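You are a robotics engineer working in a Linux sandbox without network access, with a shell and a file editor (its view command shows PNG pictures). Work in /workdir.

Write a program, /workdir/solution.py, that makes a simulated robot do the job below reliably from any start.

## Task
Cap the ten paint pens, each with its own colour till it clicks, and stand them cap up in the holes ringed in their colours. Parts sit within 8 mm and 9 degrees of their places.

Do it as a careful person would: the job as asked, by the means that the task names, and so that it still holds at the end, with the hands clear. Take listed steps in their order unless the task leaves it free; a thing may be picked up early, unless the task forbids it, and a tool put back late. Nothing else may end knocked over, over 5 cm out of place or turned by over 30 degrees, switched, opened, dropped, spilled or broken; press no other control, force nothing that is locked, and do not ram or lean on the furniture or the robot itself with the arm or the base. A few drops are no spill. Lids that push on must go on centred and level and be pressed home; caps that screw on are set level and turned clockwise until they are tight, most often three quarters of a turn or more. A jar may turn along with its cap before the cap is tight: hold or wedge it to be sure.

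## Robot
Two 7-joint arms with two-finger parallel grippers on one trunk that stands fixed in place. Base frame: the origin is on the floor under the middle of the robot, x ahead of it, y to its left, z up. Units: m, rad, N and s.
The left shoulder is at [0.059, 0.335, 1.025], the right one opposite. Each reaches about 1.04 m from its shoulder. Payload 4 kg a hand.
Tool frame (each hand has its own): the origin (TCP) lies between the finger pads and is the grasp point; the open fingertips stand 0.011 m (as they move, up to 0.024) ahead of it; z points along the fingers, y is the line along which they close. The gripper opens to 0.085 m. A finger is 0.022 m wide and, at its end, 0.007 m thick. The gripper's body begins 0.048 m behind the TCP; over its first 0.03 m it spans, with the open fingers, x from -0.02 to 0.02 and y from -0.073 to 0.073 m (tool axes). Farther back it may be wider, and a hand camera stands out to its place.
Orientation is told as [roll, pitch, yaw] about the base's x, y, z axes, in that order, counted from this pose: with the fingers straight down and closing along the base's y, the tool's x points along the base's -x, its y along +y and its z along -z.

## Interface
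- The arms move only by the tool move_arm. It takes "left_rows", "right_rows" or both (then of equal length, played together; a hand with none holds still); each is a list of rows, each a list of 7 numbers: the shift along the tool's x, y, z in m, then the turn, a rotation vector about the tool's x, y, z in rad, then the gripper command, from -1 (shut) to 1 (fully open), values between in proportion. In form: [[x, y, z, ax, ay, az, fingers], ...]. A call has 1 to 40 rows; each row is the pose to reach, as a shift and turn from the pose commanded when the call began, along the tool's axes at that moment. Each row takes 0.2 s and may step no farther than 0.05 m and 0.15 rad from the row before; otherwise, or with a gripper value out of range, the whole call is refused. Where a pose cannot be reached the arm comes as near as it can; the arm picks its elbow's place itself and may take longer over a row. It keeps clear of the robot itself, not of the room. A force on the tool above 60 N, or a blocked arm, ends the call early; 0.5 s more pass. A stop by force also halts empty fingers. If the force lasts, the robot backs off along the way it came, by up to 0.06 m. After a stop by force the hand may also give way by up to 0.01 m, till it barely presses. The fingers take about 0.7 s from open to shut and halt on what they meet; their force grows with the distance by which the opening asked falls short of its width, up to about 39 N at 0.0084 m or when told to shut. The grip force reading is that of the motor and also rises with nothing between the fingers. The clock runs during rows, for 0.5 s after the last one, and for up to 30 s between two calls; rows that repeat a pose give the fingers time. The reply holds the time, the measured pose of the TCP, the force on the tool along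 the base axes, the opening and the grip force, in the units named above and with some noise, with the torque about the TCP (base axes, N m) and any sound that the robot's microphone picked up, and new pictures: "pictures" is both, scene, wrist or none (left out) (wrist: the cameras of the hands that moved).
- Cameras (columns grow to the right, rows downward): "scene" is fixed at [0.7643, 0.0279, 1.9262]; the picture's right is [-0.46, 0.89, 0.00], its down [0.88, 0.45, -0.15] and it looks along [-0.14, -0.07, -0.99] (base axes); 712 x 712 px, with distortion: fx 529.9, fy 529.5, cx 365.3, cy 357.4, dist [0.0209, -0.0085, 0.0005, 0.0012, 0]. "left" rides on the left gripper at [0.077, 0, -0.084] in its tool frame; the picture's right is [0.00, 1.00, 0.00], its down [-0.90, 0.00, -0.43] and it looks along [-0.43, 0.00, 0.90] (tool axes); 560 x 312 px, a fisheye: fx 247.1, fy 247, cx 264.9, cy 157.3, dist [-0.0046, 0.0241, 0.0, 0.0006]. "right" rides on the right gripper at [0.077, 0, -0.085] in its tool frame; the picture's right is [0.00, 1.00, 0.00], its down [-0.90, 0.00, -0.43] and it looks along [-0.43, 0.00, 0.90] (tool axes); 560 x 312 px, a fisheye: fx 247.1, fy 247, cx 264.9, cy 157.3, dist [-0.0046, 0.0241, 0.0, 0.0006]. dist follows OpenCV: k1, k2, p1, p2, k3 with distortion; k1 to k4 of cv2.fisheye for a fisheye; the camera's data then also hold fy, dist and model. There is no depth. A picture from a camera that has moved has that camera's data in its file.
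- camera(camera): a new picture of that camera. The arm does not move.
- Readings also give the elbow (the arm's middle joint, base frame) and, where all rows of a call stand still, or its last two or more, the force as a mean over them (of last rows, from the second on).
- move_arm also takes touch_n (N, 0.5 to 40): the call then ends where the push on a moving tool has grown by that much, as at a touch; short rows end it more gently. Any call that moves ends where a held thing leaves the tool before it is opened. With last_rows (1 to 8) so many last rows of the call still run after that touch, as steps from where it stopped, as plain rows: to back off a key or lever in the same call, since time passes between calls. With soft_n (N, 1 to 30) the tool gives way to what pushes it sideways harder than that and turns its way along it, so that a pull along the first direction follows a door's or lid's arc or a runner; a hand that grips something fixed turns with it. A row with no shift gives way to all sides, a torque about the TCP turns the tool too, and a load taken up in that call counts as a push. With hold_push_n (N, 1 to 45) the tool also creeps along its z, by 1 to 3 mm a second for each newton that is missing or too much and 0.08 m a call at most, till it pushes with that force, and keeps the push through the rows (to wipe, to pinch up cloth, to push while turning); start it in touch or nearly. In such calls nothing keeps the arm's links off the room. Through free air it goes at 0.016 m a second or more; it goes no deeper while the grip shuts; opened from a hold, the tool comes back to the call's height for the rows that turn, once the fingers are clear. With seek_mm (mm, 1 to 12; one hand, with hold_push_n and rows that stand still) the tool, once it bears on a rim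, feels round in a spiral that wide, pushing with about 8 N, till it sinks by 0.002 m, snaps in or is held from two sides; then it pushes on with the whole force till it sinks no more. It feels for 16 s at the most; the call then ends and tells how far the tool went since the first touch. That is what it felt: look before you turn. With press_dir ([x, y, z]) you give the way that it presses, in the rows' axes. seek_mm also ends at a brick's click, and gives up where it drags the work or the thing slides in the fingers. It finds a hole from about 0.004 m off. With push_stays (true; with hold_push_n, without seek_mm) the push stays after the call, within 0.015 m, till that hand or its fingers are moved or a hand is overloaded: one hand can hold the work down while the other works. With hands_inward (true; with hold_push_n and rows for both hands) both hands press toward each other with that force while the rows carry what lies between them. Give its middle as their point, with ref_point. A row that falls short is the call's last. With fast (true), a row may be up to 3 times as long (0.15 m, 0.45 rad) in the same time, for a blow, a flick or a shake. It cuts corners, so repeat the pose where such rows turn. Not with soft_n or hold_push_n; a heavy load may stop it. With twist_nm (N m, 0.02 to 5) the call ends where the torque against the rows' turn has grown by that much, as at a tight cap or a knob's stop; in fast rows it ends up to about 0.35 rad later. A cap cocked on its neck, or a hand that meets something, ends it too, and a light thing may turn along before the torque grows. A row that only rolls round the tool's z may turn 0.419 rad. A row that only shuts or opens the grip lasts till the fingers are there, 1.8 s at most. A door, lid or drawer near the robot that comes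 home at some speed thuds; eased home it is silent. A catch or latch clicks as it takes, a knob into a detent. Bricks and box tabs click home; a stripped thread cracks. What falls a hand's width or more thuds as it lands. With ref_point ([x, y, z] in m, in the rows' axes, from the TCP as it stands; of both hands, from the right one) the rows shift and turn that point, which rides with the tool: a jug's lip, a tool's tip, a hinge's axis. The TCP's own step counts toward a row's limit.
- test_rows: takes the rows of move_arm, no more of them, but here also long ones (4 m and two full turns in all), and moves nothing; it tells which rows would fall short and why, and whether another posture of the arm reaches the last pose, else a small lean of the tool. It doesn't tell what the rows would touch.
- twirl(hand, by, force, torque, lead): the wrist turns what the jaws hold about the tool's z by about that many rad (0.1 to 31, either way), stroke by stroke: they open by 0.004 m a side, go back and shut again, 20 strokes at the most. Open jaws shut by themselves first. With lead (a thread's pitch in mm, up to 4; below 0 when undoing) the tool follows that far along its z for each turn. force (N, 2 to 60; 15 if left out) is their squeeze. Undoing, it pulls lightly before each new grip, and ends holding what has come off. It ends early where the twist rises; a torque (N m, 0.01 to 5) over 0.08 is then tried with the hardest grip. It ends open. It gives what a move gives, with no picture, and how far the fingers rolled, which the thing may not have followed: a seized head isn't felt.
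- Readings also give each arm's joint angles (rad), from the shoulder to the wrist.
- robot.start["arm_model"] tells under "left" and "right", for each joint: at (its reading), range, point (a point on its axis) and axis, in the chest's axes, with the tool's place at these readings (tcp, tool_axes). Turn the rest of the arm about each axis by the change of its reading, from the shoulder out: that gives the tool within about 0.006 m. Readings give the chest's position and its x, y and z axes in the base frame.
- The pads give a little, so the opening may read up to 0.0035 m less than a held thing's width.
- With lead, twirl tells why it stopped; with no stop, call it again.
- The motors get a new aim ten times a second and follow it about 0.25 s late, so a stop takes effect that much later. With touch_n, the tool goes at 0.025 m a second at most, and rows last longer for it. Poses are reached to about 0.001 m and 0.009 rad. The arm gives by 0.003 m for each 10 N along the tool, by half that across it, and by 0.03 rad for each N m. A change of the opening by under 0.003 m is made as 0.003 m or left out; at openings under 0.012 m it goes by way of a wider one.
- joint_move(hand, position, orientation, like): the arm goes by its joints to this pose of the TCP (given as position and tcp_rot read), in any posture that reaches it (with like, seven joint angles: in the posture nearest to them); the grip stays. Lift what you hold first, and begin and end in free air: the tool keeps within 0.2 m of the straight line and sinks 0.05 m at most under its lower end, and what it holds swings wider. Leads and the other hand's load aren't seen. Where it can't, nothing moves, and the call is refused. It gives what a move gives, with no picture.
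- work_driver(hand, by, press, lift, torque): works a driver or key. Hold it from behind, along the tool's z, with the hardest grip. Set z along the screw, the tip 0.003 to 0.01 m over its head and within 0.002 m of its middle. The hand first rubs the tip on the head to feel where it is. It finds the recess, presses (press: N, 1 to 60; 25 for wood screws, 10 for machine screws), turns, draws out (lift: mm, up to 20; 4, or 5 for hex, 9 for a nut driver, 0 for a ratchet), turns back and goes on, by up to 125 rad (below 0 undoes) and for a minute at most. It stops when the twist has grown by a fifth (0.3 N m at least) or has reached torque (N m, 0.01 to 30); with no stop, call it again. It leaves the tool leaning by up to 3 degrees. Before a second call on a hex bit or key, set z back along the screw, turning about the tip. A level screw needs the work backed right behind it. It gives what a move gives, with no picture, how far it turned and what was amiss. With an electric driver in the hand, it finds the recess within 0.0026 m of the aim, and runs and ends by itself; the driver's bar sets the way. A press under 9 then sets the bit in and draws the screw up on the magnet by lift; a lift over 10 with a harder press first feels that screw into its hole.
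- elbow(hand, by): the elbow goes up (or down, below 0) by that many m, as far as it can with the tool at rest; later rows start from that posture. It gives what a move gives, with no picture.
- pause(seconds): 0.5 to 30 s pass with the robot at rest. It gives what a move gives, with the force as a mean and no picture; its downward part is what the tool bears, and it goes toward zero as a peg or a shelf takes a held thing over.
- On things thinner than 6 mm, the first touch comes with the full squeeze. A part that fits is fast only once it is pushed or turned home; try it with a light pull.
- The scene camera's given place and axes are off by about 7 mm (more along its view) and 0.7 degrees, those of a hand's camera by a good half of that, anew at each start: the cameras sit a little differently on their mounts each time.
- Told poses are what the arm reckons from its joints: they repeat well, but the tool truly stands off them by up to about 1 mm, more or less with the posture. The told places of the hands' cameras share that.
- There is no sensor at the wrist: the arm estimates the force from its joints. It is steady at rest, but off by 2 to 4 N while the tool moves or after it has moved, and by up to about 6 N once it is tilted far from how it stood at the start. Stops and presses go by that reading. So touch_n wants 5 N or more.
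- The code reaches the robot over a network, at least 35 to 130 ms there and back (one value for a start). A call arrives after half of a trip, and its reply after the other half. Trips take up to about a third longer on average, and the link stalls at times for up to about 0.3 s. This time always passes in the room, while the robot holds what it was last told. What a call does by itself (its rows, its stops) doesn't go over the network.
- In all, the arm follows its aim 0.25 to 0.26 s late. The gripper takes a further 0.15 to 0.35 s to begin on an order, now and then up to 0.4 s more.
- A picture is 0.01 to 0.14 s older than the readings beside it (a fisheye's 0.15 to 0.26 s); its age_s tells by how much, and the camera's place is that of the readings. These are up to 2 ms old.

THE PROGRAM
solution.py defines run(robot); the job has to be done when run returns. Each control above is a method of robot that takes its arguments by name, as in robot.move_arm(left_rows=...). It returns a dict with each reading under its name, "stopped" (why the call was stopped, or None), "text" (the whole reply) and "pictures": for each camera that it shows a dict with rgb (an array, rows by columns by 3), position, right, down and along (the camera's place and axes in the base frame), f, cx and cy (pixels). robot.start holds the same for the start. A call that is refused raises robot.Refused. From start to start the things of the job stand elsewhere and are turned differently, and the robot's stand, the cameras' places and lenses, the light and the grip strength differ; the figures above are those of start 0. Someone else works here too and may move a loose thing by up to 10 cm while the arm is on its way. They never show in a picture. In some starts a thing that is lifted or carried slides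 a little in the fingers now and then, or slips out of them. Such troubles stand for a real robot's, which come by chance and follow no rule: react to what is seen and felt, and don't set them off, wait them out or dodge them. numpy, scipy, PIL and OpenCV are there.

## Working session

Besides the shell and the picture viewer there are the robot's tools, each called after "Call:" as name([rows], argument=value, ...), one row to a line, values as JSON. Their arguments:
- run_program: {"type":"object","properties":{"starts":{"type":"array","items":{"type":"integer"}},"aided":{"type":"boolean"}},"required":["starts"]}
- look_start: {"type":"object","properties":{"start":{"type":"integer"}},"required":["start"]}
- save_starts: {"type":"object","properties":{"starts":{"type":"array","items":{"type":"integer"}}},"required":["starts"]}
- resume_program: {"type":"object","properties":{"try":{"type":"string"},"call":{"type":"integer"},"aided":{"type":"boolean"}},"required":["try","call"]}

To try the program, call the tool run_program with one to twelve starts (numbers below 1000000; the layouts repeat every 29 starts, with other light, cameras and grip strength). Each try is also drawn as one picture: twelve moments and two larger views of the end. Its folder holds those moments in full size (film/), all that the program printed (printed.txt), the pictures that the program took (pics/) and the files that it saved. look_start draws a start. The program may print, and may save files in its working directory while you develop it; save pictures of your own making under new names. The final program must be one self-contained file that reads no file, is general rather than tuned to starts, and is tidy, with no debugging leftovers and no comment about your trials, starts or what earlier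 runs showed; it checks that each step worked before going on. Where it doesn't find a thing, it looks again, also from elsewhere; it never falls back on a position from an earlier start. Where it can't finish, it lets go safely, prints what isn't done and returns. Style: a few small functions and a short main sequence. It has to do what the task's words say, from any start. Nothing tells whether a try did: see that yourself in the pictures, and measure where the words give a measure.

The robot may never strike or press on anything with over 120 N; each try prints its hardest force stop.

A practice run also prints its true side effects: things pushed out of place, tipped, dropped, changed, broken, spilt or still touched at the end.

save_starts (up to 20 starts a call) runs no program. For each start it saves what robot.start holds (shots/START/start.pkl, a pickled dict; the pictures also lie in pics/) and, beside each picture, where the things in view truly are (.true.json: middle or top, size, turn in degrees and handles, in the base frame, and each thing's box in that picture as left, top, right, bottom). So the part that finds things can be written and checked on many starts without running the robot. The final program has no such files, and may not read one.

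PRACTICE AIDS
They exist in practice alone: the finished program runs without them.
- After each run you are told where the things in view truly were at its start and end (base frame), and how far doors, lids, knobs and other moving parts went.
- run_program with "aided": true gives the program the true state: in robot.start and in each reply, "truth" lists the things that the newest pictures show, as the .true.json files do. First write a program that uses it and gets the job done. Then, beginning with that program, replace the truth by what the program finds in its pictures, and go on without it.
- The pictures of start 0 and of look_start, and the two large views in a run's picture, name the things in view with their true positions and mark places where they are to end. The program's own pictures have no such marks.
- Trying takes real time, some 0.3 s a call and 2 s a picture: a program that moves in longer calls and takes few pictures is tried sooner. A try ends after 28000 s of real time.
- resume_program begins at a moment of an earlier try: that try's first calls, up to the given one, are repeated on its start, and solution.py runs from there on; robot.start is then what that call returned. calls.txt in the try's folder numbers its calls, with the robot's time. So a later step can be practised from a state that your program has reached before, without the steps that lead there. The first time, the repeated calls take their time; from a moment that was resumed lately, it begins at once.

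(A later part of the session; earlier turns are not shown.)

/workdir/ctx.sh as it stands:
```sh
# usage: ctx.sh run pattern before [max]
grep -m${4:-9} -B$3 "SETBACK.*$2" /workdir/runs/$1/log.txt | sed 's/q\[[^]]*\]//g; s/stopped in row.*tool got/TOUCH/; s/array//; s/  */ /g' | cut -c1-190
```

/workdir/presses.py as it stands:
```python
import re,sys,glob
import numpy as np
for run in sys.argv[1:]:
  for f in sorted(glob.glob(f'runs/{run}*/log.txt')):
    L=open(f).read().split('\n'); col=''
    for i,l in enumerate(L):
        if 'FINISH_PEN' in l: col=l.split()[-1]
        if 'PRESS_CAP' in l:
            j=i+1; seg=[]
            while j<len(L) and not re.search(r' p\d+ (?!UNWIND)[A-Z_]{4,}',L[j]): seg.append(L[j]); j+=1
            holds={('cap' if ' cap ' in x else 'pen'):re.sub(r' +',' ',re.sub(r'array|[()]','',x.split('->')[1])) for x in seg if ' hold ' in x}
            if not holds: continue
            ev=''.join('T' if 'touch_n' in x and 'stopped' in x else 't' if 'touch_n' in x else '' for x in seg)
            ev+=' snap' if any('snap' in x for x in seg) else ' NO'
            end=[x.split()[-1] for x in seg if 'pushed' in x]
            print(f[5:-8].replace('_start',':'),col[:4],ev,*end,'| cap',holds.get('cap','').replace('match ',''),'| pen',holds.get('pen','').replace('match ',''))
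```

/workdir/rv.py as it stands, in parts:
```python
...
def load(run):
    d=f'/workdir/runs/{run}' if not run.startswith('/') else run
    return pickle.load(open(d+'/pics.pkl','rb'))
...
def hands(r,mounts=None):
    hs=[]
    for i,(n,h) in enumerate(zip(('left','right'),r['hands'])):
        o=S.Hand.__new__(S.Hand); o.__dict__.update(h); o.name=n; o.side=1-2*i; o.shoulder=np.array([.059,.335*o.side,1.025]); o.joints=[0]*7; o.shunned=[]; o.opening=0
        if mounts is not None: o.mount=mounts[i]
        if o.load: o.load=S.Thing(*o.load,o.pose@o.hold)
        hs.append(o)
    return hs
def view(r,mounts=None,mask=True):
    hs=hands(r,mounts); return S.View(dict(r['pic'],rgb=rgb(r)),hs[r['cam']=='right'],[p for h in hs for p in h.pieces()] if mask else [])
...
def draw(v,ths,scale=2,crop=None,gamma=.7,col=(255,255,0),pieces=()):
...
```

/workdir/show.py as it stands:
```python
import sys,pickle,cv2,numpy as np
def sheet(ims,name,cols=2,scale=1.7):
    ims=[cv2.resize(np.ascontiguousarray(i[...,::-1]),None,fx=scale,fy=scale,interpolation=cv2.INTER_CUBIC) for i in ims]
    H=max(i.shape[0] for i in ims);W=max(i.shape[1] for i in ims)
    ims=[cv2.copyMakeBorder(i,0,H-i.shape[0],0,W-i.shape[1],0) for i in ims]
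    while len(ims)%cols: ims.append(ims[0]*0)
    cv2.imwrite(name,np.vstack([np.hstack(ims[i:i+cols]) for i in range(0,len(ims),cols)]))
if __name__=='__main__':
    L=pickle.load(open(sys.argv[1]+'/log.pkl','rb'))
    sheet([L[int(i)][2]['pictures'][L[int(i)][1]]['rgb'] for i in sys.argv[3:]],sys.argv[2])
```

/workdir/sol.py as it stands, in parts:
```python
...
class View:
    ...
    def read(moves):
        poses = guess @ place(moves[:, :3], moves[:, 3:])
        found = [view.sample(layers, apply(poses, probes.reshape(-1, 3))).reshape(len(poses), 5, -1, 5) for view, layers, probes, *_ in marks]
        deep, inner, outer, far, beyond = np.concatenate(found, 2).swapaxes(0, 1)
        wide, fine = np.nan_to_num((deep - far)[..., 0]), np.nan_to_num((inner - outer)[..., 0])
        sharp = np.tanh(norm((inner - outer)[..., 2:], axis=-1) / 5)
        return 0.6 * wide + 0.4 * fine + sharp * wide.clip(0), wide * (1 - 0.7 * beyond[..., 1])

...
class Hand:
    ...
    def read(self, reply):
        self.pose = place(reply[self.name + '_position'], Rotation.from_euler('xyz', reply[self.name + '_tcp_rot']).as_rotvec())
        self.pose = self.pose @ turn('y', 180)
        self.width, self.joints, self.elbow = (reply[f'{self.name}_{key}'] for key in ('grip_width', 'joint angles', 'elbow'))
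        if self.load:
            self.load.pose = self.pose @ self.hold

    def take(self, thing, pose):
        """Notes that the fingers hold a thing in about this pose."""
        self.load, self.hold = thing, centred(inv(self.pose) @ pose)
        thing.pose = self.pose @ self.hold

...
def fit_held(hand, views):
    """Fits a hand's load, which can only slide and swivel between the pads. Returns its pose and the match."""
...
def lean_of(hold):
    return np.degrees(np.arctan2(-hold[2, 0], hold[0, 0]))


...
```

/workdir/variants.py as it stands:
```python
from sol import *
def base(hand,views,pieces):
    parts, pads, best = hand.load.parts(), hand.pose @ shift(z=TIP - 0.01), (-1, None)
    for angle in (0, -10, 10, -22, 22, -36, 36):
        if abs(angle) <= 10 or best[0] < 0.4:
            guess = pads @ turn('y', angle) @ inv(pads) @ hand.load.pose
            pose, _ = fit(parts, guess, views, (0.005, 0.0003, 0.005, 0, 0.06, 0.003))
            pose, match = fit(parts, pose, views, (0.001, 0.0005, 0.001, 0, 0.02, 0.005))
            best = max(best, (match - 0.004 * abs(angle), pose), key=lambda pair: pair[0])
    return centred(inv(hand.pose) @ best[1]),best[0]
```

```bash
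cd /workdir && cat rv.py t54.py; grep -n "hold.*cap" runs/013_start8/log.txt | tail -8 | cut -c1-120
```

```text
"""replay helpers for pics.pkl"""
import sys,pickle,cv2,numpy as np,types,glob
sys.path.insert(0,'/workdir')
import sol as S
from show import sheet
np.set_printoptions(suppress=True,precision=1,linewidth=200)
def load(run):
    d=f'/workdir/runs/{run}' if not run.startswith('/') else run
    return pickle.load(open(d+'/pics.pkl','rb'))
def rgb(r): return cv2.imdecode(r['pic']['rgb'],1)
def hands(r,mounts=None):
    hs=[]
    for i,(n,h) in enumerate(zip(('left','right'),r['hands'])):
        o=S.Hand.__new__(S.Hand); o.__dict__.update(h); o.name=n; o.side=1-2*i; o.shoulder=np.array([.059,.335*o.side,1.025]); o.joints=[0]*7; o.shunned=[]; o.opening=0
        if mounts is not None: o.mount=mounts[i]
        if o.load: o.load=S.Thing(*o.load,o.pose@o.hold)
        hs.append(o)
    return hs
def view(r,mounts=None,mask=True):
    hs=hands(r,mounts); return S.View(dict(r['pic'],rgb=rgb(r)),hs[r['cam']=='right'],[p for h in hs for p in h.pieces()] if mask else [])
def things(r): return [S.Thing(*t) for t in r['things']]
def draw(v,ths,scale=2,crop=None,gamma=.7,col=(255,255,0),pieces=()):
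    im=(255*(v.picture['rgb']/255.)**gamma).astype(np.uint8); im=cv2.resize(im,None,fx=scale,fy=scale,interpolation=cv2.INTER_CUBIC)
    for q in [S.apply(t.pose,p) for t in ths if t.pose is not None for _,p in t.parts()]+list(pieces):
        if S.apply(np.linalg.inv(v.pose),q)[:,2].min()>.005:
            e=v.pixels(S.outline(q,v.pose[:3,3],.002)[0])
            for u in (e+.5)*scale-.5:
                if 0<=u[0]<im.shape[1]-1 and 0<=u[1]<im.shape[0]-1: im[int(round(u[1])),int(round(u[0]))]=col
    if crop is not None:
        c,w,h=crop; c=v.pixels(np.array([c]))[0] if len(c)==3 else c
        im=cv2.getRectSubPix(im,(w*scale,h*scale),(float(c[0]*scale),float(c[1]*scale)))
    return im
if __name__=='__main__':
    L=load(sys.argv[1]); ims=[]
    for i in sys.argv[2:]:
        r=L[int(i)-1]; ims.append(draw(view(r,mask=False),things(r)))
    sheet(ims,'v/a.png',2,.85)
from rv import *
import variants
ims=[]
for a in sys.argv[1:]:
    run,i=a.split(':'); L=load(run); rs=L[int(i)-2:int(i)]; vs=[view(r) for r in rs]; hs=hands(rs[0])
    for h in hs:
        if h.load:
            old=h.hold; h.hold,m=variants.base(h,vs,None); h.load.pose=h.pose@h.hold; print(a,h.load,old[[0,2],3]*1e3,S.lean_of(old).round(),'->',h.hold[[0,2],3]*1e3,S.lean_of(h.hold).round(),'%.2f'%m)
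    for v in vs:
        ims.append(draw(v,[h.load for h in hs if h.load],2,((270,156),300,310)))
sheet(ims,'v/a.png',3,1)
1623: 4669 1090.1 c1124 p117   hold left capped pen [-14.7  69.3  75.1] -> [-15.8  70.6  74.2] match 0.69 true (array([-
1642: 4733 1116.1 c1142 p122   hold left capped pen [11.8 16.9 -0.3] -> [10.5 16.2 -0.7] match 0.62 true (array([11.4, 1
1651: 4774 1127.8 c1151 p124   hold right capped pen [-14.6  69.1  75.3] -> [-12.4  66.5  74.5] match 0.35 true (array([
1669: 4842 1154.1 c1168 p129   hold right capped pen [12.1 16.4 -0. ] -> [ 9.  16.7  1.9] match 0.69 true (array([10.6, 
1678: 4874 1165.0 c1177 p131   hold left capped pen [-24.   67.3  64.9] -> [-24.3  67.3  64.3] match 0.57 true (array([-
1696: 4935 1187.3 c1194 p136   hold left capped pen [11.5 16.6 -0.2] -> [11.  16.3 -2.7] match 0.66 true (array([11.4, 1
1705: 4968 1198.4 c1203 p138   hold right capped pen [-23.8  67.2  65.1] -> [-23.   66.8  65.4] match 0.46 true (array([
1753: 5130 1254.5 c1248 p152   hold right cap [ -0.4  18.7 179. ] -> [  -0.8   19.4 -178.6] match 0.87 true (array([-1.4
```

```bash
cd /workdir && cat > t55.py <<'E'
from rv import *
# usage run:pic  (pic = p-count at the hold line); draws fitted loads
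ims=[]
for a in sys.argv[1:]:
    run,i=a.split(':'); L=load(run); rs=L[int(i)-2:int(i)]; vs=[view(r) for r in rs]; hs=hands(rs[0])
    for h in hs:
        if h.load:
            old=h.hold; pose,m=S.fit_held(h,vs); h.take(h.load,pose); print(a,h.load,old[[0,2],3]*1e3,S.lean_of(old).round(),'->',h.hold[[0,2],3]*1e3,S.lean_of(h.hold).round(),'%.2f'%m)
    for v in vs:
        ims.append(draw(v,[h.load for h in hs if h.load],2,((270,156),380,310)))
sheet(ims,'v/a.png',2,1)
E
python3 t55.py 013_start2:32 013_start3:23 013_start8:102
```

```text
013_start2:32 the teal cap [ 0.8 22.9] 85.0 -> [ 5.9 25.2] 68.0 0.84
013_start2:32 the teal pen [11.6 16.4] 2.0 -> [12.3 14.1] 4.0 0.58
013_start3:23 the brown pen [ 1.  18.4] -25.0 -> [ 1.8 13.8] -26.0 0.63
013_start3:23 the brown cap [ 0.6 23.8] 89.0 -> [-0.  22.6] 85.0 0.56
013_start8:102 the red pen [12. 15.] -1.0 -> [11.8 15. ] -1.0 0.61
013_start8:102 the red cap [-6.7 30.2] 89.0 -> [-9.9 34. ] 93.0 0.63
```

View /workdir/v/a.png

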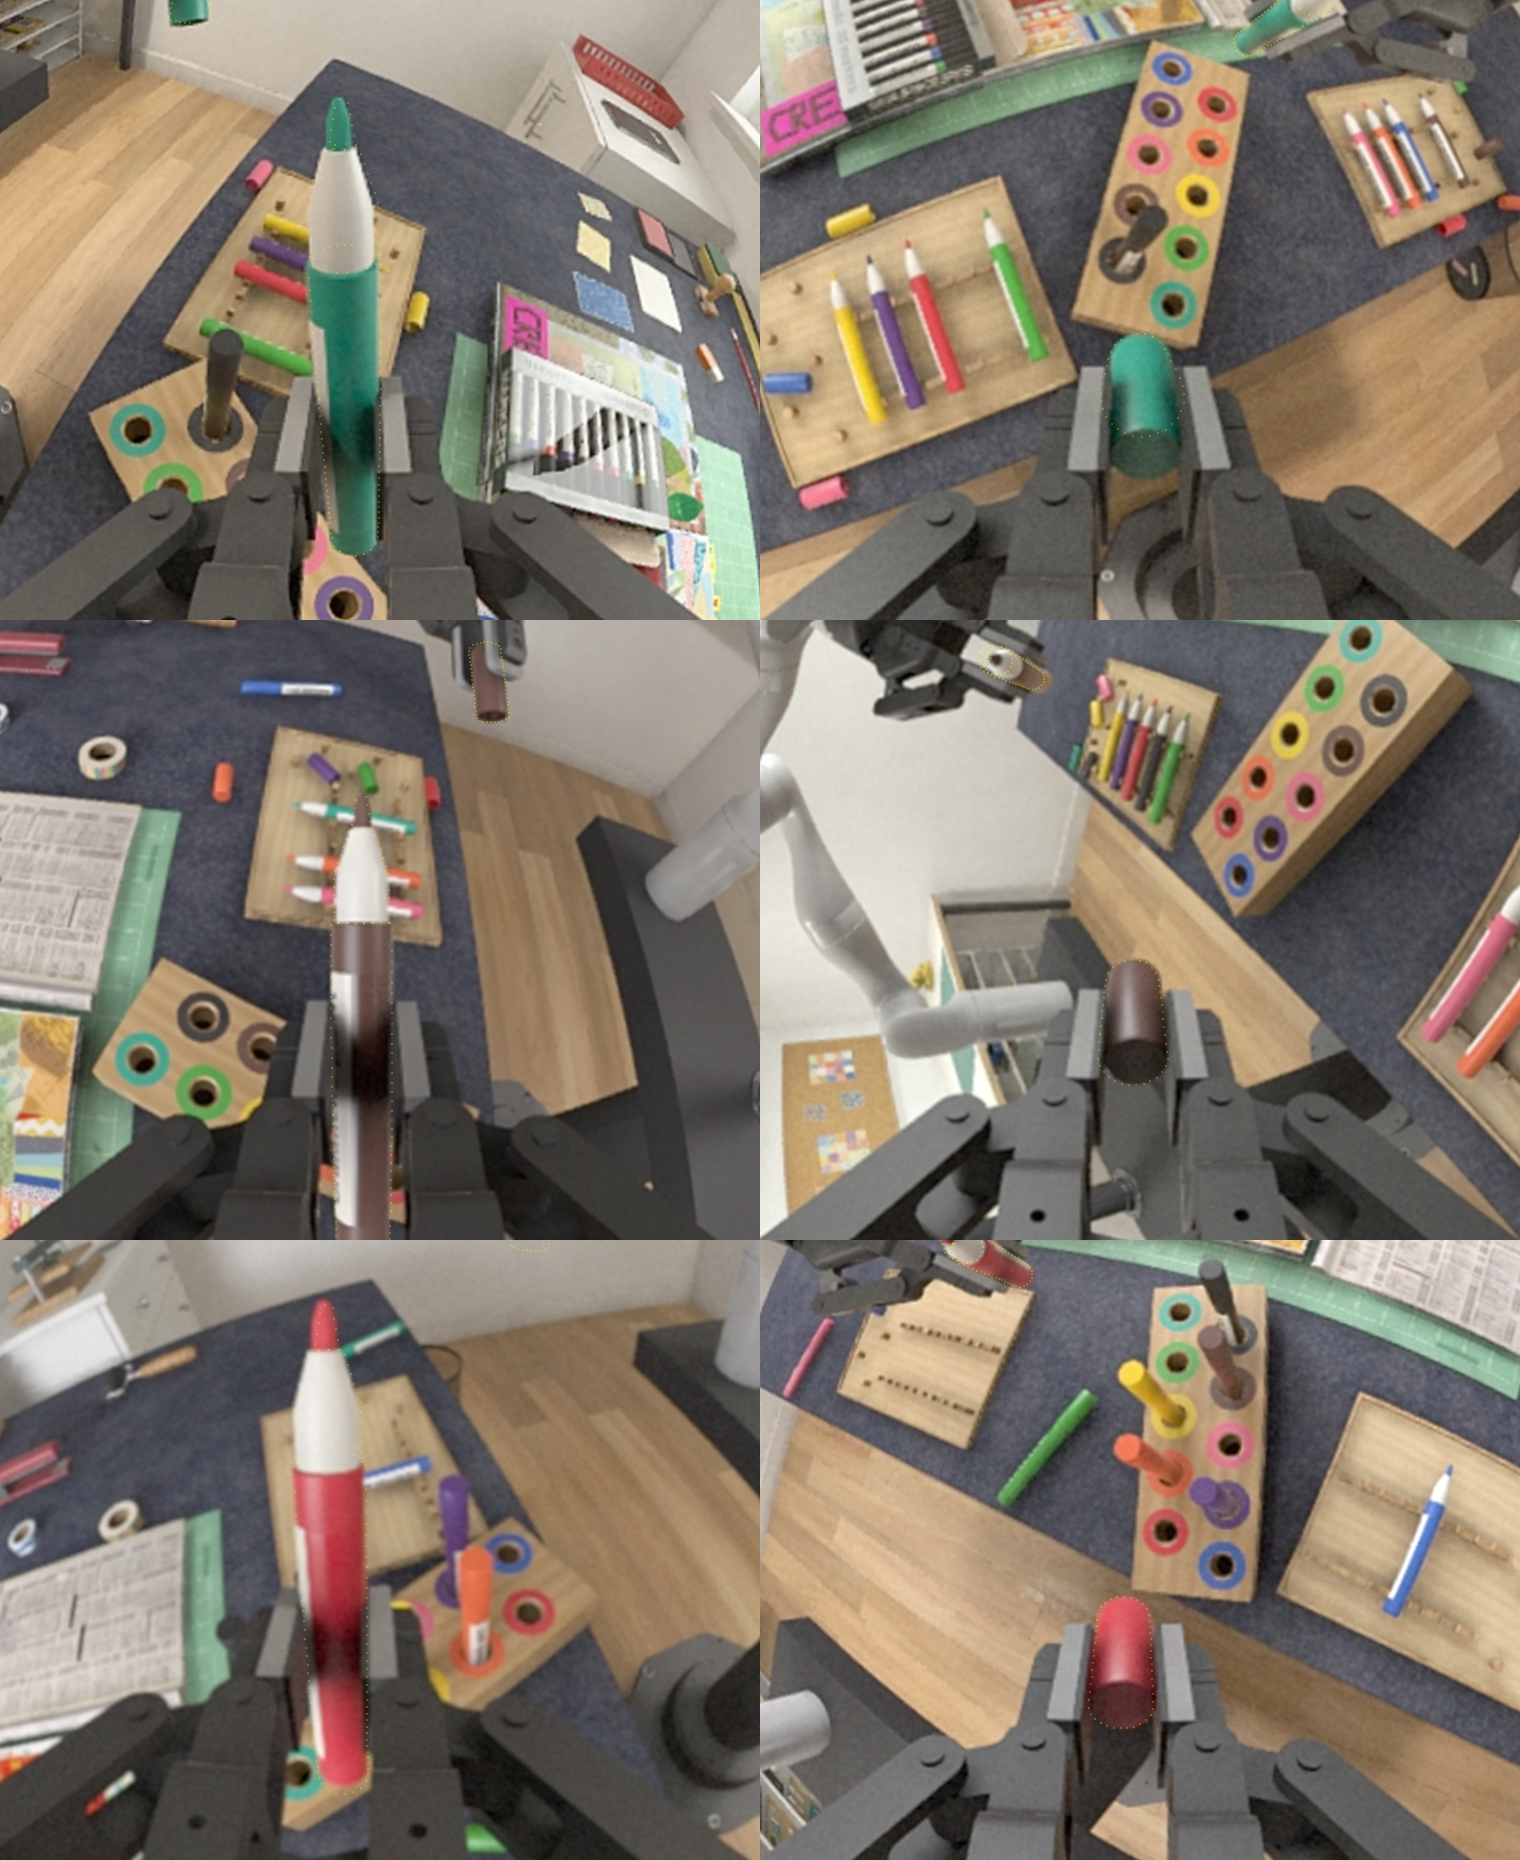

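```bash
cd /workdir && python3 presses.py 011 010 | awk '{print}' | grep -E "cap +\[[^]]* (6|7|8|9)[0-9]\.[0-9]?\]" | cut -c1-170; echo; python3 presses.py 011 | awk '{print $3,$4}' | sort | uniq -c
```

```text
011:11 oran t snap | cap  [-1.5 24.8 86.8] 0.83 true [-1.7, 25.1, -0.4], 60, 59 | pen  [ 11.8 12.6 -14.7] 0.63 true [11.3, 18.4, 0.3], 60, 66
011:25 purp t snap | cap  [-0.6 22.8 71.9] 0.95 true None | pen  [12.3 18.4 -4.4] 0.64 true [13.7, 18.2, 0.4], 45, 43
011:3 brow T NO | cap  [-5.3 24.1 90.5] 0.55 true None | pen  [ -3.7 15.1 -157.9] 0.53 true [ 1.5, 18.2, 0.6], 60, 54
011:3 brow t NO | cap  [-9.9 5.6 99.3] 0.70 true None | pen  [ -14.4 11.2 -157.8] 0.14 true [ 4.1, 16.9, 0.2], 96, 60
011:3 brow t NO | cap  [-9.9 5.6 99.3] 0.00 true None | pen  [ -22.6 3. -148.3] 0.24 true [ 4.2, 17.1, 0.3], 94, 69
011:5 yell t snap | cap  [ 0.5 23.6 87.6] 0.91 true [-0.4, 23.5, 0.1], 60, 58 | pen  [-4.6 8.2 -6.9] 0.61 true [-3.4, 15.8, 0.2], 60, 66
011:6 red t snap | cap  [-0.3 24.1 88.2] 0.74 true [ 1.2, 23.9, 0.6], 60, 60 | pen  [12.4 5.7 -9.3] 0.60 true [13.5, 15.7, -0.1], 60, 69
011:7 pink t snap | cap  [ 1. 23.2 84.2] 0.98 true None | pen  [12. 15.1 -0.6] 0.65 true [12.6, 15.1, 0.1], 60, 60
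010:13 gree t snap | cap  [-1. 23.7 85.5] 0.76 true [-2.8, 23.2, 0.1], 60, 58 | pen  [11.9 15. 2. ] 0.43 true [12.3, 15.1, 0.8], 60, 59

     14 T NO
      1 T snap
      2 t NO
     59 t snap
```

```bash
cd /workdir && bash ctx.sh 013_start3 "was missed" 9 2; echo; bash ctx.sh 013_start10 "was missed" 9 1; echo;  bash ctx.sh 013_start8 "was missed" 9 1; echo; bash ctx.sh 013_start9 "hand missed" 11 1; echo; bash ctx.sh 013_start12 "did not get" 8 1
```

```text
 3370 873.4 c804 p80 mv 16 l* p[ 591.4 419.8 1000.1] w14.8 F[ 1.8 0. -2.3] r* p[ 455.2 -368.6 861.8] w36.8 F[ 0.2 -1.1 3.5] 
 3372 873.4 c805 p81 recheck red cap [ 475.5 -366.3 768.5 89.8 -0. ] match 0.94 err [-0.5 0.7 0.5] moved 1.1
 3372 873.4 c805 p81 grip right red cap cost 2.5 [ -0.6 -1.2 -0. -11.6] gap 2.3 open 20.5
 3375 875.2 c806 p81 mv 4 r* p[ 465.6 -366.7 814.9] w20.8 F[-1.7 -1.9 1.8] 
 3378 876.8 c807 p81 mv 1 {'touch_n': 8} l p[ 591.3 419.8 1000.2] w14.8 F[ 1.9 -0.1 -2. ] r* p[ 471. -366.7 792.9] w20.4 F[-2. -1.4 2.2] 
 3382 878.4 c808 p81 mv 1 r* p[ 471.3 -367.3 798. ] w0.0 F[-3.5 -2. 12.3] 
 3386 880.3 c809 p81 mv 1 r* p[ 471. -367.1 798.3] w24.0 F[-1.3 -1.6 1.9] 
 3388 881.4 c810 p81 mv 2 r* p[ 457.2 -366.8 861.8] w24.0 F[-0.9 -2.1 0. ] 
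 3388 881.4 c810 p81 lose red cap [ 475.5 -366.3 768.5 89.8 -0. ] match 0.94 err [-0.5 0.7 0.5]
 3388 881.4 c810 p81 SETBACK the red cap was missed
--
 3473 918.7 c824 p87 mv 18 l* p[ 592.4 419.9 1000.3] w14.8 F[ 1. -0.2 -0.9] r* p[ 458.4 -366.5 861. ] w36.0 F[ 0.8 -0.5 2. ] 
 3475 918.7 c825 p88 recheck red cap [ 478.8 -366.7 768.5 90.3 -0. ] match 0.93 err [-1.2 0.3 0.5] moved 0.3
 3475 918.7 c825 p88 grip right red cap cost 2.3 [ -0.4 -1. -0.1 -12.3] gap 2.5 open 20.5
 3477 920.4 c826 p88 mv 4 r* p[ 468.7 -367.6 814.3] w20.8 F[-0.5 -1.2 2.6] 
 3479 921.9 c827 p88 mv 1 {'touch_n': 8} l p[ 592.4 419.9 1000.3] w14.8 F[ 1.2 -0.2 -0.6] r* p[ 473.8 -367.2 793.1] w20.8 F[-0.2 -1.1 2.3] 
 3481 923.5 c828 p88 mv 1 r* p[ 473.4 -367.2 797.8] w0.0 F[-3.3 0.3 11.9] 
 3484 925.6 c829 p88 mv 1 r* p[ 473.3 -367.3 798.2] w24.0 F[-0.3 0.1 1.1] 
 3485 926.6 c830 p88 mv 2 r* p[ 458. -367. 862.2] w24.0 F[ 0.2 -1.9 1.1] 
 3485 926.6 c830 p88 lose red cap [ 478.8 -366.7 768.5 90.3 -0. ] match 0.93 err [-1.2 0.3 0.5]
 3485 926.6 c830 p88 SETBACK the red cap was missed

 411 139.9 c78 p24 mv 12 l* p[698.2 407.9 862.8] w36.4 F[-1. -0.5 -0.1] r* p[ 732.9 -419.9 1000. ] w15.1 F[-0.4 -2.4 1.6] 
 415 139.9 c79 p25 recheck pink cap [702.9 408.5 774.5 56.7 -0. ] match 0.98 err None moved 1.0
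 415 139.9 c79 p25 grip left pink cap cost 0.1 [-3.2 5.5 0.6 -2.7] gap 3.5 open 21.0
 418 141.7 c80 p25 mv 4 l* p[699.4 407. 814.8] w21.6 F[-0.5 0.3 0.6] 
 423 143.2 c81 p25 mv 1 {'touch_n': 8} l* p[700.2 406.7 792.7] w21.6 F[0.3 0.3 0.6] r p[ 732.9 -420. 999.9] w15.1 F[-0.2 -2.4 1.3] 
 425 144.3 c82 p25 mv 1 l* p[700.3 406.7 793. ] w0.0 F[-0.1 0.1 0.9] 
 428 145.9 c83 p25 mv 1 l* p[700.3 406.7 793.1] w24.1 F[-0.1 -0.1 0.8] 
 430 146.9 c84 p25 mv 2 l* p[698. 409.2 862.5] w24.1 F[-0.3 -0.4 -1.2] 
 430 146.9 c84 p25 lose pink cap [702.9 408.5 774.5 56.7 -0. ] match 0.98 err None
 430 146.9 c84 p25 SETBACK the pink cap was missed

 5022 1218.8 c1218 p141 mv 8 l* p[630.8 420.5 999.8] w14.9 F[ 0.1 2.1 -1.2] r* p[ 669.9 -495.2 873. ] w36.0 F[0.8 1.1 1.4] 
 5024 1218.8 c1219 p142 recheck red cap [ 677.8 -493.1 780. -116.4 90. ] match 0.54 err [12.8 2.9 12. ] moved 5.8
 5024 1218.8 c1219 p142 grip right red cap cost 0.0 [-0. 8. -1.4 0.1] gap 46.5 open 26.5
 5028 1220.5 c1220 p142 mv 4 r* p[ 676.8 -492.9 826.2] w26.0 F[ 1.7 -0.1 1.6] 
 5031 1221.9 c1221 p142 mv 1 {'touch_n': 8} l p[630.8 420.6 999.6] w14.9 F[ 0.6 2.5 -0.8] r* p[ 677.5 -493.6 804.6] w26.0 F[ 0. -0.2 1.8] 
 5034 1223.2 c1222 p142 mv 1 r* p[ 677.5 -493.6 804.5] w0.0 F[ 0. -0.2 1.9] 
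 5037 1224.4 c1223 p142 mv 1 r* p[ 677.5 -493.6 804.5] w23.9 F[ 0. -0.2 1.9] 
 5040 1225.3 c1224 p142 mv 2 r* p[ 675.1 -493.6 874.4] w23.9 F[0.5 1. 0.3] 
 5040 1225.3 c1224 p142 lose red cap [ 677.8 -493.1 780. -116.4 90. ] match 0.54 err [12.8 2.9 12. ]
 5040 1225.3 c1224 p142 SETBACK the red cap was missed

 3354 797.3 c888 p68 SETBACK a move was refused: it found no way there; nothing moved
 3354 797.3 c888 p68 PUT_DOWN right
 3354 797.3 c888 p68 HAND_OVER right 
 3364 801.7 c890 p68 mv 17 l* p[ 592.2 133.8 1078.7] w44.4 F[-2.4 0.5 2.5] r* p[ 621.6 -37.3 1046.1] w14.8 F[-1.4 1.2 0.1] 
 3369 801.7 c892 p70 hold right capped pen [ 10.7 29.1 -31.7] -> [ 10.9 24.5 -32.5] match 0.47 true (([11.7, 28.3, -0. ]), 135, 135)
 3369 801.7 c892 p70 meet cost 23.2 roll 180 [12. 15. -0.] pen [ 629.3 -13.7 1035.9 41.1 -44.6]
 3375 804.8 c893 p70 mv 7 l* p[ 607.1 30.1 1064.3] w44.4 F[-1.9 0.3 1.9] 
 3379 805.8 c894 p70 mv 2 l* p[ 618.9 -6.4 1050.3] w44.4 F[-1.4 1.3 3. ] 
 3393 811.4 c895 p70 mv 1 l* p[ 618.7 -6.4 1050. ] w40.8 F[-1.5 1.4 3.2] 
 3396 812.6 c896 p70 mv 1 l* p[ 618.7 -6.3 1050. ] w44.4 F[-1.2 1.2 3.2] 
 3398 813.9 c897 p70 mv 3 l* p[ 598.6 55.3 1075.7] w44.4 F[-1.8 -1.4 1.3] 
 3398 813.9 c897 p70 SETBACK the left hand missed the red capped pen

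 674 231.4 c127 p30 FINISH_PEN teal
 674 231.4 c127 p30 PRESS_CAP right left
 680 233.5 c128 p30 mv ELBOW right [-0.1 1. -0.3 1. -0.9 1.3 2.1]
 705 240.3 c130 p30 mv 30 l* p[ 757.3 146.7 1009.3] w16.0 F[ 1.7 -1.2 -2.2] r* p[ 643.9 -35.4 1021.9] w14.7 F[-0.6 1.4 0.4] 
 713 240.3 c132 p32 hold left cap [ 0.9 24.6 82.9] -> [ 7.4 23.1 64.6] match 0.82 true (([-0.8, 21.7, 0.4]), 74, 79)
 713 240.3 c132 p32 hold right pen [12.2 14. 1. ] -> [12.7 15.3 1.3] match 0.66 true (([14.5, 15.5, 0.1]), 75, 75)
 713 240.3 c132 p32 meet cost 10.9 roll 120 [-5.4 74.9 82.9] pen [ 651. -18.8 1013.6 100.3 15.2]
 720 243.0 c133 p32 mv 8 l* p[ 725.8 170.8 1012.8] w16.0 F[ 1.8 -2. -1.4] 
 720 243.0 c133 p32 SETBACK the left hand did not get to its goal (out of reach)
```

```bash
cd /workdir && for s in 0 8 9; do bash ctx.sh 013_start$s "slipped" 7 1; echo; done; for s in 8 12; do grep -B16 "fingertips only" runs/013_start$s/log.txt | grep "grip\|w1[0-9]\|recheck" | sed 's/q\[[^]]*\]//g; s/  */ /g' | cut -c1-120; done; cat runs/013_start*/log.txt | grep "mouth" | awk '{print $7, $9,$10,$11,$12}' | sort -n | tr '\n' ';'
```

```text
 3374 836.5 c944 p84 mv 13 l* p[ 692.3 419.4 1000.5] w15.2 F[ 0.4 -0.8 -1.1] r* p[ 771.5 -194.1 861.5] w35.6 F[-0.7 0.1 0.8] 
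 3375 836.5 c945 p85 recheck green cap [ 783.6 -181. 768.5 109.2 -0. ] match 0.80 err [ 0.6 -1. 0.5] moved 1.7
 3375 836.5 c945 p85 grip right green cap cost 3.3 [-13. 0.7 0.3 -8.5] gap 1.6 open 20.5
 3378 838.3 c946 p85 mv 4 r* p[ 781.6 -195.8 812.6] w20.8 F[1. 1.7 1. ] 
 3381 839.8 c947 p85 mv 1 {'touch_n': 8} l p[ 692.2 419.4 1000.6] w14.8 F[ 0.5 -1. -1.3] r* p[ 784.6 -194.4 791.9] w20.8 F[-0.1 0.7 2.5] 
 3383 840.9 c948 p85 mv 1 r* p[ 785. -194.4 792.3] w15.2 F[-0.5 1.3 3.4] 
 3387 842.3 c949 p85 mv 4 stopped in row 4 (right hand): the held thing left the tool; the commanded pose is now the measured one thud r* p[ 776.2 -197. 871.8] w0.0 F[1. 1.1 0.4] 
 3387 842.3 c949 p85 SETBACK the green cap slipped from the right hand

 3247 496.7 c710 p37 grip left teal cap cost 2.0 [ -0.2 -0.3 0. -15.9] gap 2.5 open 20.5
 3250 498.3 c711 p37 mv 4 l* p[512.8 353.9 813.2] w20.5 F[ 0.8 -0.1 0.1] 
 3252 499.8 c712 p37 mv 1 {'touch_n': 8} l* p[519.7 353.6 792. ] w20.5 F[0.1 1.1 0.4] r p[ 630.8 -420.3 999.3] w14.9 F[-0.7 -0.6 1.2] 
 3255 500.9 c713 p37 mv 1 l* p[519.2 353.3 792.8] w15.2 F[-0.4 0.9 1.4] 
 3258 502.2 c714 p37 mv 4 l* p[503.1 353.9 870.1] w13.9 F[ 0.3 1.2 -2.5] 
 3258 502.2 c714 p37 PUT_DOWN left
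 3270 506.2 c716 p37 mv 18 stopped in row 18 (left hand): the held thing left the tool; the commanded pose is now the measured one thud l* p[559.8 474.5 874.3] w0.0 F[-0.3 0.6 -0.7] r* p[ 63
 3270 506.2 c716 p37 SETBACK the teal cap slipped from the left hand

 2932 641.1 c784 p46 mv 4 r* p[ 606.1 -351.1 810.4] w20.8 F[-0.5 0.4 0.1] 
 2934 642.6 c785 p46 mv 1 {'touch_n': 8} l p[593.1 420.7 998.2] w14.8 F[-2.4 0.9 0.7] r* p[ 605.5 -343.5 789.4] w20.8 F[0.4 2.4 0.8] 
 2936 643.8 c786 p46 mv 1 r* p[ 605.7 -343.1 790.4] w16.0 F[0. 2. 1.2] 
 2939 645.2 c787 p46 mv 4 r* p[ 606.3 -365.2 866.2] w16.0 F[-0.2 1.5 -1.3] 
 2941 645.2 c788 p47 mouth dark -0.11 0.00 [ 0.5 23.4 0. ]
 2941 645.2 c788 p47 PRESS_CAP left right
 2945 647.6 c790 p47 mv 13 stopped in row 7 (right hand): the held thing left the tool; the commanded pose is now the measured one thud l* p[ 601.8 167.2 1018.9] w14.8 F[-2.4 0.7 1. ] r* p[ 
 2945 647.6 c790 p47 SETBACK the orange cap slipped from the right hand

 3397 548.0 c730 p43 mv 12 l* p[509.9 465.4 855.8] w36.0 F[ 0.4 1. -1.5] r* p[ 631.4 -420. 1000. ] w14.9 F[ 0.2 -0.1 0.8
 3400 548.0 c731 p44 recheck teal cap [532.5 433.9 768.5 35.7 0. ] match 0.99 err [1.5 0.9 0.5] moved 1.1
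 3400 548.0 c731 p44 grip left teal cap cost 1.5 [ 0.1 0.4 0. -23.6] gap 3.1 open 20.6
 3406 551.0 c733 p44 mv 1 {'touch_n': 8} l* p[527.4 441.8 790. ] w20.8 F[ 1.1 1.7 -1.1] r p[ 631.5 -420. 1000. ] w14.9 F
 3409 552.2 c734 p44 mv 1 l* p[527.2 442.1 790.9] w15.2 F[0.1 2. 1.4] 
 3411 553.5 c735 p44 mv 4 l* p[513.4 461.8 865.2] w15.2 F[ 1. 1.1 -1.6] 
 3419 556.5 c737 p44 mv 12 l* p[561.1 473.7 873.7] w15.2 F[-0.6 1.2 -1.1] r* p[ 631.3 -420.2 1000.1] w14.9 F[ 1.2 -0.7 0
 3422 557.9 c738 p44 mv 4 l* p[562.2 472.9 823.7] w15.2 F[-0.1 2.6 0. ] 
 3427 559.7 c739 p44 mv 1 {'touch_n': 7} l* p[561.4 473.6 792.9] w15.2 F[0.5 1. 0.6] r p[ 631.2 -420.2 1000.1] w14.9 F[ 
 3556 623.3 c786 p49 mv 1 l* p[ 605.8 -218.3 796.7] w14.9 F[ 0.8 0.2 -1.2] 
 3558 624.7 c787 p49 mv 4 l* p[ 593.8 -203. 873.7] w14.9 F[ 0.2 -0.5 -1.3] 
 3565 629.4 c789 p49 mv 20 l* p[ 632.3 419.7 1002.2] w14.9 F[ 1.5 0.1 -0.8] r* p[ 729. -318.1 865.2] w36.3 F[-1. 0.1 1.2
 3567 629.4 c790 p50 recheck orange cap [ 727.4 -318.7 768.5 85.8 -0. ] match 0.99 err [0.4 0.3 0.5] moved 0.6
 3567 629.4 c790 p50 grip right orange cap cost 4.0 [ 0. -2.1 0.1 1.9] gap 1.4 open 20.5
 3571 632.4 c792 p50 mv 1 {'touch_n': 8} l p[ 632.3 419.5 1002.1] w14.9 F[ 1.5 0.6 -0.6] r* p[ 729.1 -319. 795.7] w20.5 
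 3573 633.8 c793 p50 mv 1 r* p[ 728.7 -318.7 795. ] w13.6 F[-0.1 0.7 1.4] 
 3575 635.1 c794 p50 mv 4 r* p[ 730.1 -318.6 875.2] w13.6 F[ 0.7 -0.4 2.1] 
 3582 638.1 c796 p50 mv 12 l* p[630.9 419.5 999.7] w14.9 F[ 0.9 1.3 -0.4] r* p[ 673.2 -540.3 875.6] w13.6 F[ 1.5 -0.1 0.
 3585 639.5 c797 p50 mv 4 r* p[ 672.2 -539.5 826.7] w13.6 F[-0.2 -1. 1.7] 
 3589 641.3 c798 p50 mv 1 {'touch_n': 7} l p[630.6 419.8 999.7] w14.9 F[ 1. 1.4 -1.4] r* p[ 673. -540.2 795.4] w13.6 F[-
 3723 705.1 c844 p61 mv 1 r* p[604. 220.3 795.3] w15.2 F[ 1.7 -0.1 2.1] 
 3726 706.7 c845 p61 mv 4 r* p[580.2 216. 870.2] w15.2 F[ 0.9 -0.6 1.2] 
 3733 711.4 c847 p61 mv 20 l* p[727.2 401. 865. ] w36.3 F[ 1.1 1.7 -0.2] r* p[ 629.3 -419.5 1001.6] w15.2 F[-0.2 -1.1 1.
 3736 711.4 c848 p62 recheck black cap [725.1 401.8 768.5 90.3 0. ] match 0.71 err None moved 1.1
 3736 711.4 c848 p62 grip left black cap cost 4.1 [-0.4 -2.1 0. 1.1] gap 1.1 open 20.5
 3740 714.4 c850 p62 mv 1 {'touch_n': 8} l* p[725.6 401.6 794.8] w20.5 F[ 1.6 -0.4 -0.8] r p[ 629.5 -419.5 1001.5] w15.2
 3742 715.5 c851 p62 mv 1 l* p[725.5 402. 795.1] w13.9 F[ 0.9 1.4 -0.7] 
 3744 716.9 c852 p62 mv 4 l* p[726.2 401.9 875.2] w13.9 F[ 1.6 2.4 -0.6] 
 3752 721.1 c854 p62 mv 18 l* p[692. 473.2 876. ] w13.9 F[ 0.4 1.9 -2.2] r* p[ 631.7 -420. 1000. ] w15.2 F[ 0.6 -0.9 1.8
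 3755 722.5 c855 p62 mv 4 l* p[691.1 474. 825.3] w13.9 F[ 1.8 0.5 -0.5] 
 3759 724.2 c856 p62 mv 1 {'touch_n': 7} l* p[690.6 473.7 794.6] w13.9 F[ 0.8 1.8 -0.1] r p[ 631.6 -420.1 1000. ] w15.2 
 4088 947.1 c1039 p88 mv 1 l* p[ 609.8 -134.5 796.4] w14.7 F[ 0.7 -2. -1.6] 
 4090 948.5 c1040 p88 mv 4 l* p[ 607.1 -118.4 874.1] w14.7 F[ 1.9 0. -1.5] 
 4103 953.8 c1042 p88 mv 23 l* p[638.5 420.2 998.3] w14.7 F[ 0.1 0.2 -0.6] r* p[484.8 282.6 854. ] w36.5 F[-1.1 0.7 -0.6
 4105 953.8 c1043 p89 recheck pink cap [522.9 290.9 768.5 91. -0. ] match 0.94 err None moved 1.2
 4105 953.8 c1043 p89 grip right pink cap cost 1.7 [ -1.1 0.2 -4.3 -22.7] gap 3.4 open 20.9
 4111 957.0 c1045 p89 mv 1 {'touch_n': 8} l p[638.4 420.3 998.3] w14.7 F[ 0. 0. -0.7] r* p[513.5 287.2 790.6] w20.5 F[-1
 4113 958.2 c1046 p89 mv 1 r* p[513.6 287.4 790.7] w15.7 F[-1. 0.3 -1.8] 
 4117 959.5 c1047 p89 mv 4 r* p[489.7 282.7 865.6] w15.7 F[-0.4 -0.7 0.3] 
 4125 963.9 c1049 p89 mv 18 l* p[636.9 420.2 999.9] w14.7 F[ 0.3 0.3 -0.7] r* p[693.7 -12.5 875.3] w15.7 F[-2.5 0.4 -2. 
 4128 965.3 c1050 p89 mv 4 r* p[694. -12.5 822.7] w15.7 F[-2.4 0.1 -1.2] 
 4131 967.1 c1051 p89 mv 1 {'touch_n': 7} l p[636.9 420.1 999.9] w14.7 F[ 0.5 0.2 -0.8] r* p[693.6 -12.2 792.5] w15.7 F[
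-0.44 [-0.1 23.9 88.7] ;-0.43 [-16.5 17.4 -6.2] ;-0.38 [-0.6 24.1 88.3] ;-0.33 [-0.5 24.1 88.4] ;-0.30 [-0.9 24.6 84.3] ;-0.25 [-0.4 24.4 88.1] ;-0.24 [ 0.6 23.8 88.5];-0.24 [-0.1 24. 88.4] ;-0.19 [-0.2 24.2 88.2] ;-0.17 [ 0.2 24. 88.3];-0.15 [-0.3 18.5 -0.4] ;-0.14 [-0.4 19. -2. ];-0.14 [-0.5 23.7 88.7] ;-0.13 [ 4. 19.1 -1.7];-0.11 [ 0.5 23.4 0.;-0.11 [ 1.2 23.5 -14.6];-0.10 [ 2.7 18.6 -0.;-0.09 [-2.3 19.1 -1. ];-0.08 [ 0.9 18.5 0.7];-0.08 [-0.7 20. 3.2] ;-0.06 [ 0.7 18.2 -0.;-0.05 [ 0.1 18.3 1.9];-0.05 [ 0.2 18.4 -0.7];-0.05 [ 0.3 18.6 -0.2];-0.05 [-5.6 20.5 2.1] ;-0.04 [ 0.1 18.7 0.3];-0.04 [ 8.5 20.7 0.7];-0.04 [-1.8 18. 0.1] ;-0.02 [ 2.6 20.5 -3.5];-0.01 [ 9.9 18.3 0.4];-0.01 [-0.5 18.4 1.9] ;-0.00 [-1.6 22.7 4.1] ;0.00 [10.9 19.1 0.3] ;0.01 [ 0.2 18.7 7.;0.01 [-1.7 19.5 4. ];0.04 [-0.3 19.9 -9.8] ;0.07 [-0.3 20. 0.8] ;0.08 [ 0.1 20.5 0.2];0.08 [-13.1 19.7 -2.8] ;0.12 [ 0.6 19.2 174.8];0.15 [ 4.1 22.2 171.3];0.36 [ 0.6 20.1 170.9];0.39 [ -0.4 18.7 179.;0.40 [ -0.3 19. -179.8];0.40 [ 0.4 19. -176.3];0.43 [ 12.2 19.8 177.7];0.45 [ -8.7 18.1 175.1];0.45 [ 4.3 18.7 179.8];0.46 [ -6.8 19.2 176.9];0.46 [ -9.8 19.1 -179.5];0.48 [ 0.5 18.7 179.5];0.49 [ 5.6 19.3 180.;0.51 [ 1. 20.2 176.9];0.54 [ -0.1 20.1 179.9];0.56 [ 4.4 20.6 177.2];0.62 [ -1. 18.6 -179.3];0.66 [ -1.9 22.8 -177.6];0.67 [ 0.1 23.2 179.6];0.72 [ 1. 19.4 -179.9];0.73 [ -0. 18.1 179.8];0.77 [ -0.2 18.3 -174.5];0.84 [ -0.2 19.1 -174.9];1.22 [ -0.6 22.9 -178.2];1.35 [ -0.5 18.3 -173.9];
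```

```bash
cd /workdir && cat > grips.py <<'E'
import re,sys,glob
rows=[]
for run in sys.argv[1:]:
  for f in sorted(glob.glob(f'runs/{run}*/log.txt')):
    L=open(f).read().split('\n')
    for i,l in enumerate(L):
        m=re.search(r'grip (\w+) (\w+) (cap|pen|capped pen) cost ([\d.]+) \[(.*)\] gap (\S+)',l)
        if m:
            h=m[1][0]; ws=[]; res='ok'
            for x in L[i+1:i+12]:
                if re.search(r'SETBACK|PUT_DOWN',x): res=x.split(' p')[-1].split(' ',1)[-1][:30] if 'PUT' in x else x.split('SETBACK')[1][-22:]; break
                if re.search(r' p\d+ [A-Z_]{4,}|mouth',x): break
                w=re.search(h+r'\* p\[[^]]*\] w([\d.]+) F\[([^]]*)\]',x)
                if w: ws.append((float(w[1]),float(w[2].split()[2])))
            v=list(map(float,m[5].split()))
            rows.append((m[3],v[1],f[5:-8].replace('_start',':'),m[2],m[4],v,m[6],ws[2:4],res))
for r in sorted(rows):
    if (r[0]=='cap' and r[1]<4) or (r[0]!='cap' and r[1]<6) or r[-1]!='ok': print(r[0],*r[2:])
print(len(rows))
E
python3 grips.py 013 011
```

```text
cap 011:11 brown 4.5 [-0.3, -2.2, -0.1, 0.5] 1.1 [(14.0, 1.5), (14.0, 1.1)] PUT_DOWN right
cap 011:5 black 4.2 [-0.2, -2.2, -0.1, 0.8] 1.2 [(13.6, 3.6), (13.6, 5.0)] PUT_DOWN left
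cap 011:7 purple 4.1 [-0.0, -2.1, 0.1, 0.7] 1.1 [(14.1, 0.1), (14.1, 0.8)] PUT_DOWN right
cap 013:8 black 4.1 [-0.4, -2.1, 0.0, 1.1] 1.1 [(13.9, -0.7), (13.9, -0.6)] PUT_DOWN left
cap 013:8 orange 4.0 [0.0, -2.1, 0.1, 1.9] 1.4 [(13.6, 1.4), (13.6, 2.1)] PUT_DOWN right
cap 011:1 green 3.0 [0.1, -1.9, 0.2, 6.4] 2.2 [(13.5, 3.2), (13.5, 1.0)] PUT_DOWN right
cap 013:3 red 2.5 [-0.6, -1.2, -0.0, -11.6] 2.3 [(0.0, 12.3), (24.0, 1.9)] the red cap was missed
cap 013:3 red 2.3 [-0.4, -1.0, -0.1, -12.3] 2.5 [(0.0, 11.9), (24.0, 1.1)] the red cap was missed
cap 013:3 red 2.3 [-0.5, -0.9, -0.3, -13.0] 2.3 [(0.0, 1.6), (24.0, 1.7)] the red cap was missed
cap 013:3 red 2.3 [0.1, -0.9, -0.2, -12.3] 2.3 [(0.0, 1.8), (24.0, 1.0)] the red cap was missed
cap 011:1 orange 1.9 [-0.3, -0.4, 0.3, -12.9] 2.6 [(14.7, 4.1), (14.0, 1.1)] PUT_DOWN right
cap 011:11 black 2.0 [1.3, -0.4, 5.8, 21.9] 2.9 [(16.4, 0.1), (16.4, 0.4)] ok
cap 011:7 green 2.0 [-1.0, -0.4, -0.9, -17.2] 2.5 [(16.0, 0.8), (16.0, -0.4)] ok
cap 013:8 teal 2.0 [-0.2, -0.3, 0.0, -15.9] 2.5 [(15.2, 1.4), (13.9, -2.5)] PUT_DOWN left
cap 011:25 yellow 1.6 [-0.5, 0.2, -0.6, -23.4] 3.0 [(16.0, 2.9), (16.0, 2.2)] ok
cap 013:12 pink 1.7 [-1.1, 0.2, -4.3, -22.7] 3.4 [(15.7, -1.8), (15.7, 0.3)] PUT_DOWN right
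cap 013:8 pink 1.5 [-0.6, 0.4, -0.2, -23.7] 3.2 [(16.4, 1.3), (16.4, 0.6)] ok
cap 013:8 teal 1.5 [0.1, 0.4, 0.0, -23.6] 3.1 [(15.2, 1.4), (15.2, -1.6)] PUT_DOWN left
cap 011:5 blue 1.4 [0.0, 0.5, -0.1, -22.6] 3.2 [(14.4, 3.3), (14.0, 2.3)] PUT_DOWN left
cap 011:7 teal 1.4 [0.7, 0.5, 1.6, -22.1] 3.2 [(16.0, 1.0), (16.0, 0.4)] ok
cap 011:5 blue 1.4 [-0.1, 0.6, 0.0, -22.8] 3.1 [(15.3, 3.1), (0.0, 1.7)] ped from the left hand
cap 013:0 green 3.3 [-13.0, 0.7, 0.3, -8.5] 1.6 [(15.2, 3.4), (0.0, 0.4)] ed from the right hand
cap 013:9 green 1.3 [-0.6, 0.7, -1.8, -21.0] 3.2 [(16.0, 2.5), (16.0, -0.4)] ok
cap 011:6 pink 1.2 [-0.4, 0.8, -0.3, -21.9] 3.3 [(15.6, 1.0), (15.6, 0.2)] PUT_DOWN left
cap 011:5 brown 1.2 [1.5, 1.1, 2.2, -19.4] 3.2 [(0.0, 2.1), (23.9, 2.1)] e brown cap was missed
cap 011:6 purple 1.2 [-1.4, 1.1, -2.3, -17.7] 2.9 [(16.0, 0.0), (16.0, -1.4)] ok
cap 013:9 orange 1.1 [-0.2, 1.1, 0.1, 21.1] 3.3 [(16.0, 1.2), (16.0, -1.3)] ok
cap 013:9 red 1.1 [-1.2, 1.1, -2.3, -19.7] 3.3 [(16.0, 0.1), (16.0, 0.2)] ok
cap 011:5 green 1.0 [0.5, 1.3, 1.2, 19.5] 3.3 [(16.0, 0.4), (16.0, 1.3)] ok
cap 013:12 purple 0.9 [-1.0, 1.4, -3.7, -18.0] 3.4 [(16.0, -0.2), (16.0, -2.7)] ok
cap 011:5 pink 0.8 [-0.4, 1.7, -0.6, -18.3] 3.4 [(16.0, 2.3), (16.0, 1.1)] ok
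cap 013:0 green 1.0 [-1.0, 1.8, -14.8, -11.0] 109.4 [(16.4, 3.5), (16.4, 1.8)] ok
cap 011:1 pink 0.8 [0.3, 1.9, 0.0, 18.3] 3.3 [(16.0, 0.8), (16.0, -1.1)] ok
cap 011:25 orange 1.0 [-3.1, 2.0, -19.9, 6.3] 3.7 [(16.8, 1.8), (16.8, -0.5)] ok
cap 013:2 blue 1.2 [-4.0, 2.3, -8.7, 10.0] 2.3 [(16.3, 2.1), (16.3, 1.5)] ok
cap 011:25 red 0.9 [1.6, 2.7, 6.4, -10.8] 2.4 [(16.0, 0.7), (16.0, -1.0)] ok
cap 011:11 red 0.3 [-0.0, 3.5, -0.4, 11.6] 3.6 [(16.0, 0.1), (16.0, -2.2)] ok
cap 011:6 brown 0.3 [1.8, 3.5, 0.6, 11.3] 3.5 [(16.0, -1.1), (16.0, -0.5)] ok
cap 013:3 black 0.6 [8.3, 3.6, -0.6, 10.9] 3.4 [(16.4, -0.3), (16.4, -1.5)] ok
cap 013:4 yellow 0.2 [-0.7, 3.7, -2.9, -9.2] 3.7 [(16.4, 0.3), (16.4, -1.3)] ok
cap 013:3 pink 1.1 [12.7, 3.8, -3.0, 8.3] 3.2 [(16.4, -0.7), (16.4, -1.4)] ok
cap 013:8 yellow 0.4 [5.7, 3.8, 2.0, 9.5] 3.5 [(16.4, -0.2), (16.4, 0.4)] ok
cap 013:9 brown 0.1 [0.4, 3.9, 3.3, 8.1] 3.8 [(16.8, -0.1), (16.8, -0.3)] ok
cap 011:11 purple 0.0 [-0.0, 5.5, -1.6, -0.4] 1000.0 [(0.0, -0.5), (24.0, -0.5)]  purple cap was missed
cap 011:5 black 0.0 [0.0, 5.5, -0.5, 0.1] 46.9 [(15.3, 3.7), (13.2, 1.8)] PUT_DOWN left
cap 011:5 black 0.0 [-0.0, 5.5, -0.4, 0.1] 42.8 [(0.0, 6.7), (23.9, 1.0)] e black cap was missed
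cap 013:10 pink 0.1 [-3.2, 5.5, 0.6, -2.7] 3.5 [(0.0, 0.9), (24.1, 0.8)] he pink cap was missed
cap 013:8 red 0.0 [-0.0, 8.0, -1.4, 0.1] 46.5 [(0.0, 1.9), (23.9, 1.9)] the red cap was missed
pen 011:5 black 1.7 [0.8, 3.9, -0.0, -14.9] 78.8 [(26.5, 1.7)] e black pen was missed
pen 013:0 yellow 1.8 [-1.1, 4.6, -28.0, 20.0] 10.6 [(15.2, 3.1), (15.2, 0.8)] ok
pen 013:4 yellow 1.6 [-1.4, 4.8, -18.9, 24.0] 11.6 [(15.2, 0.6), (15.2, 0.8)] ok
pen 011:1 black 0.9 [0.4, 5.0, 0.0, -9.2] 34.4 [(26.7, -0.2)] e black pen was missed
pen 011:6 brown 1.5 [-1.0, 5.0, -12.0, -27.7] 12.8 [(15.2, 1.6), (15.2, 1.3)] ok
pen 011:6 black 0.9 [0.3, 5.1, 0.0, -9.0] 109.0 [(26.8, -0.1)] e black pen was missed
pen 011:1 black 0.9 [0.2, 5.2, -0.0, 8.9] 4.0 [(22.0, -2.4)] e black pen was missed
pen 011:7 teal 1.3 [-0.8, 5.3, -21.8, -19.6] 14.2 [(15.2, -0.1), (15.2, -1.3)] ok
pen 013:8 brown 1.3 [-1.1, 5.4, -21.2, -19.5] 14.5 [(15.2, -1.7), (15.2, -1.4)] ok
pen 011:5 brown 1.3 [-1.1, 5.5, -23.1, -18.2] 6.2 [(15.3, 1.8), (15.3, 1.5)] ok
pen 011:11 black 1.2 [-1.0, 5.6, -22.2, 17.9] 13.9 [(15.2, -1.1), (15.2, -0.2)] ok
pen 013:12 purple 1.1 [-1.1, 5.7, -21.5, 18.1] 15.1 [(15.4, -2.2), (15.4, -2.2)] ok
292
```

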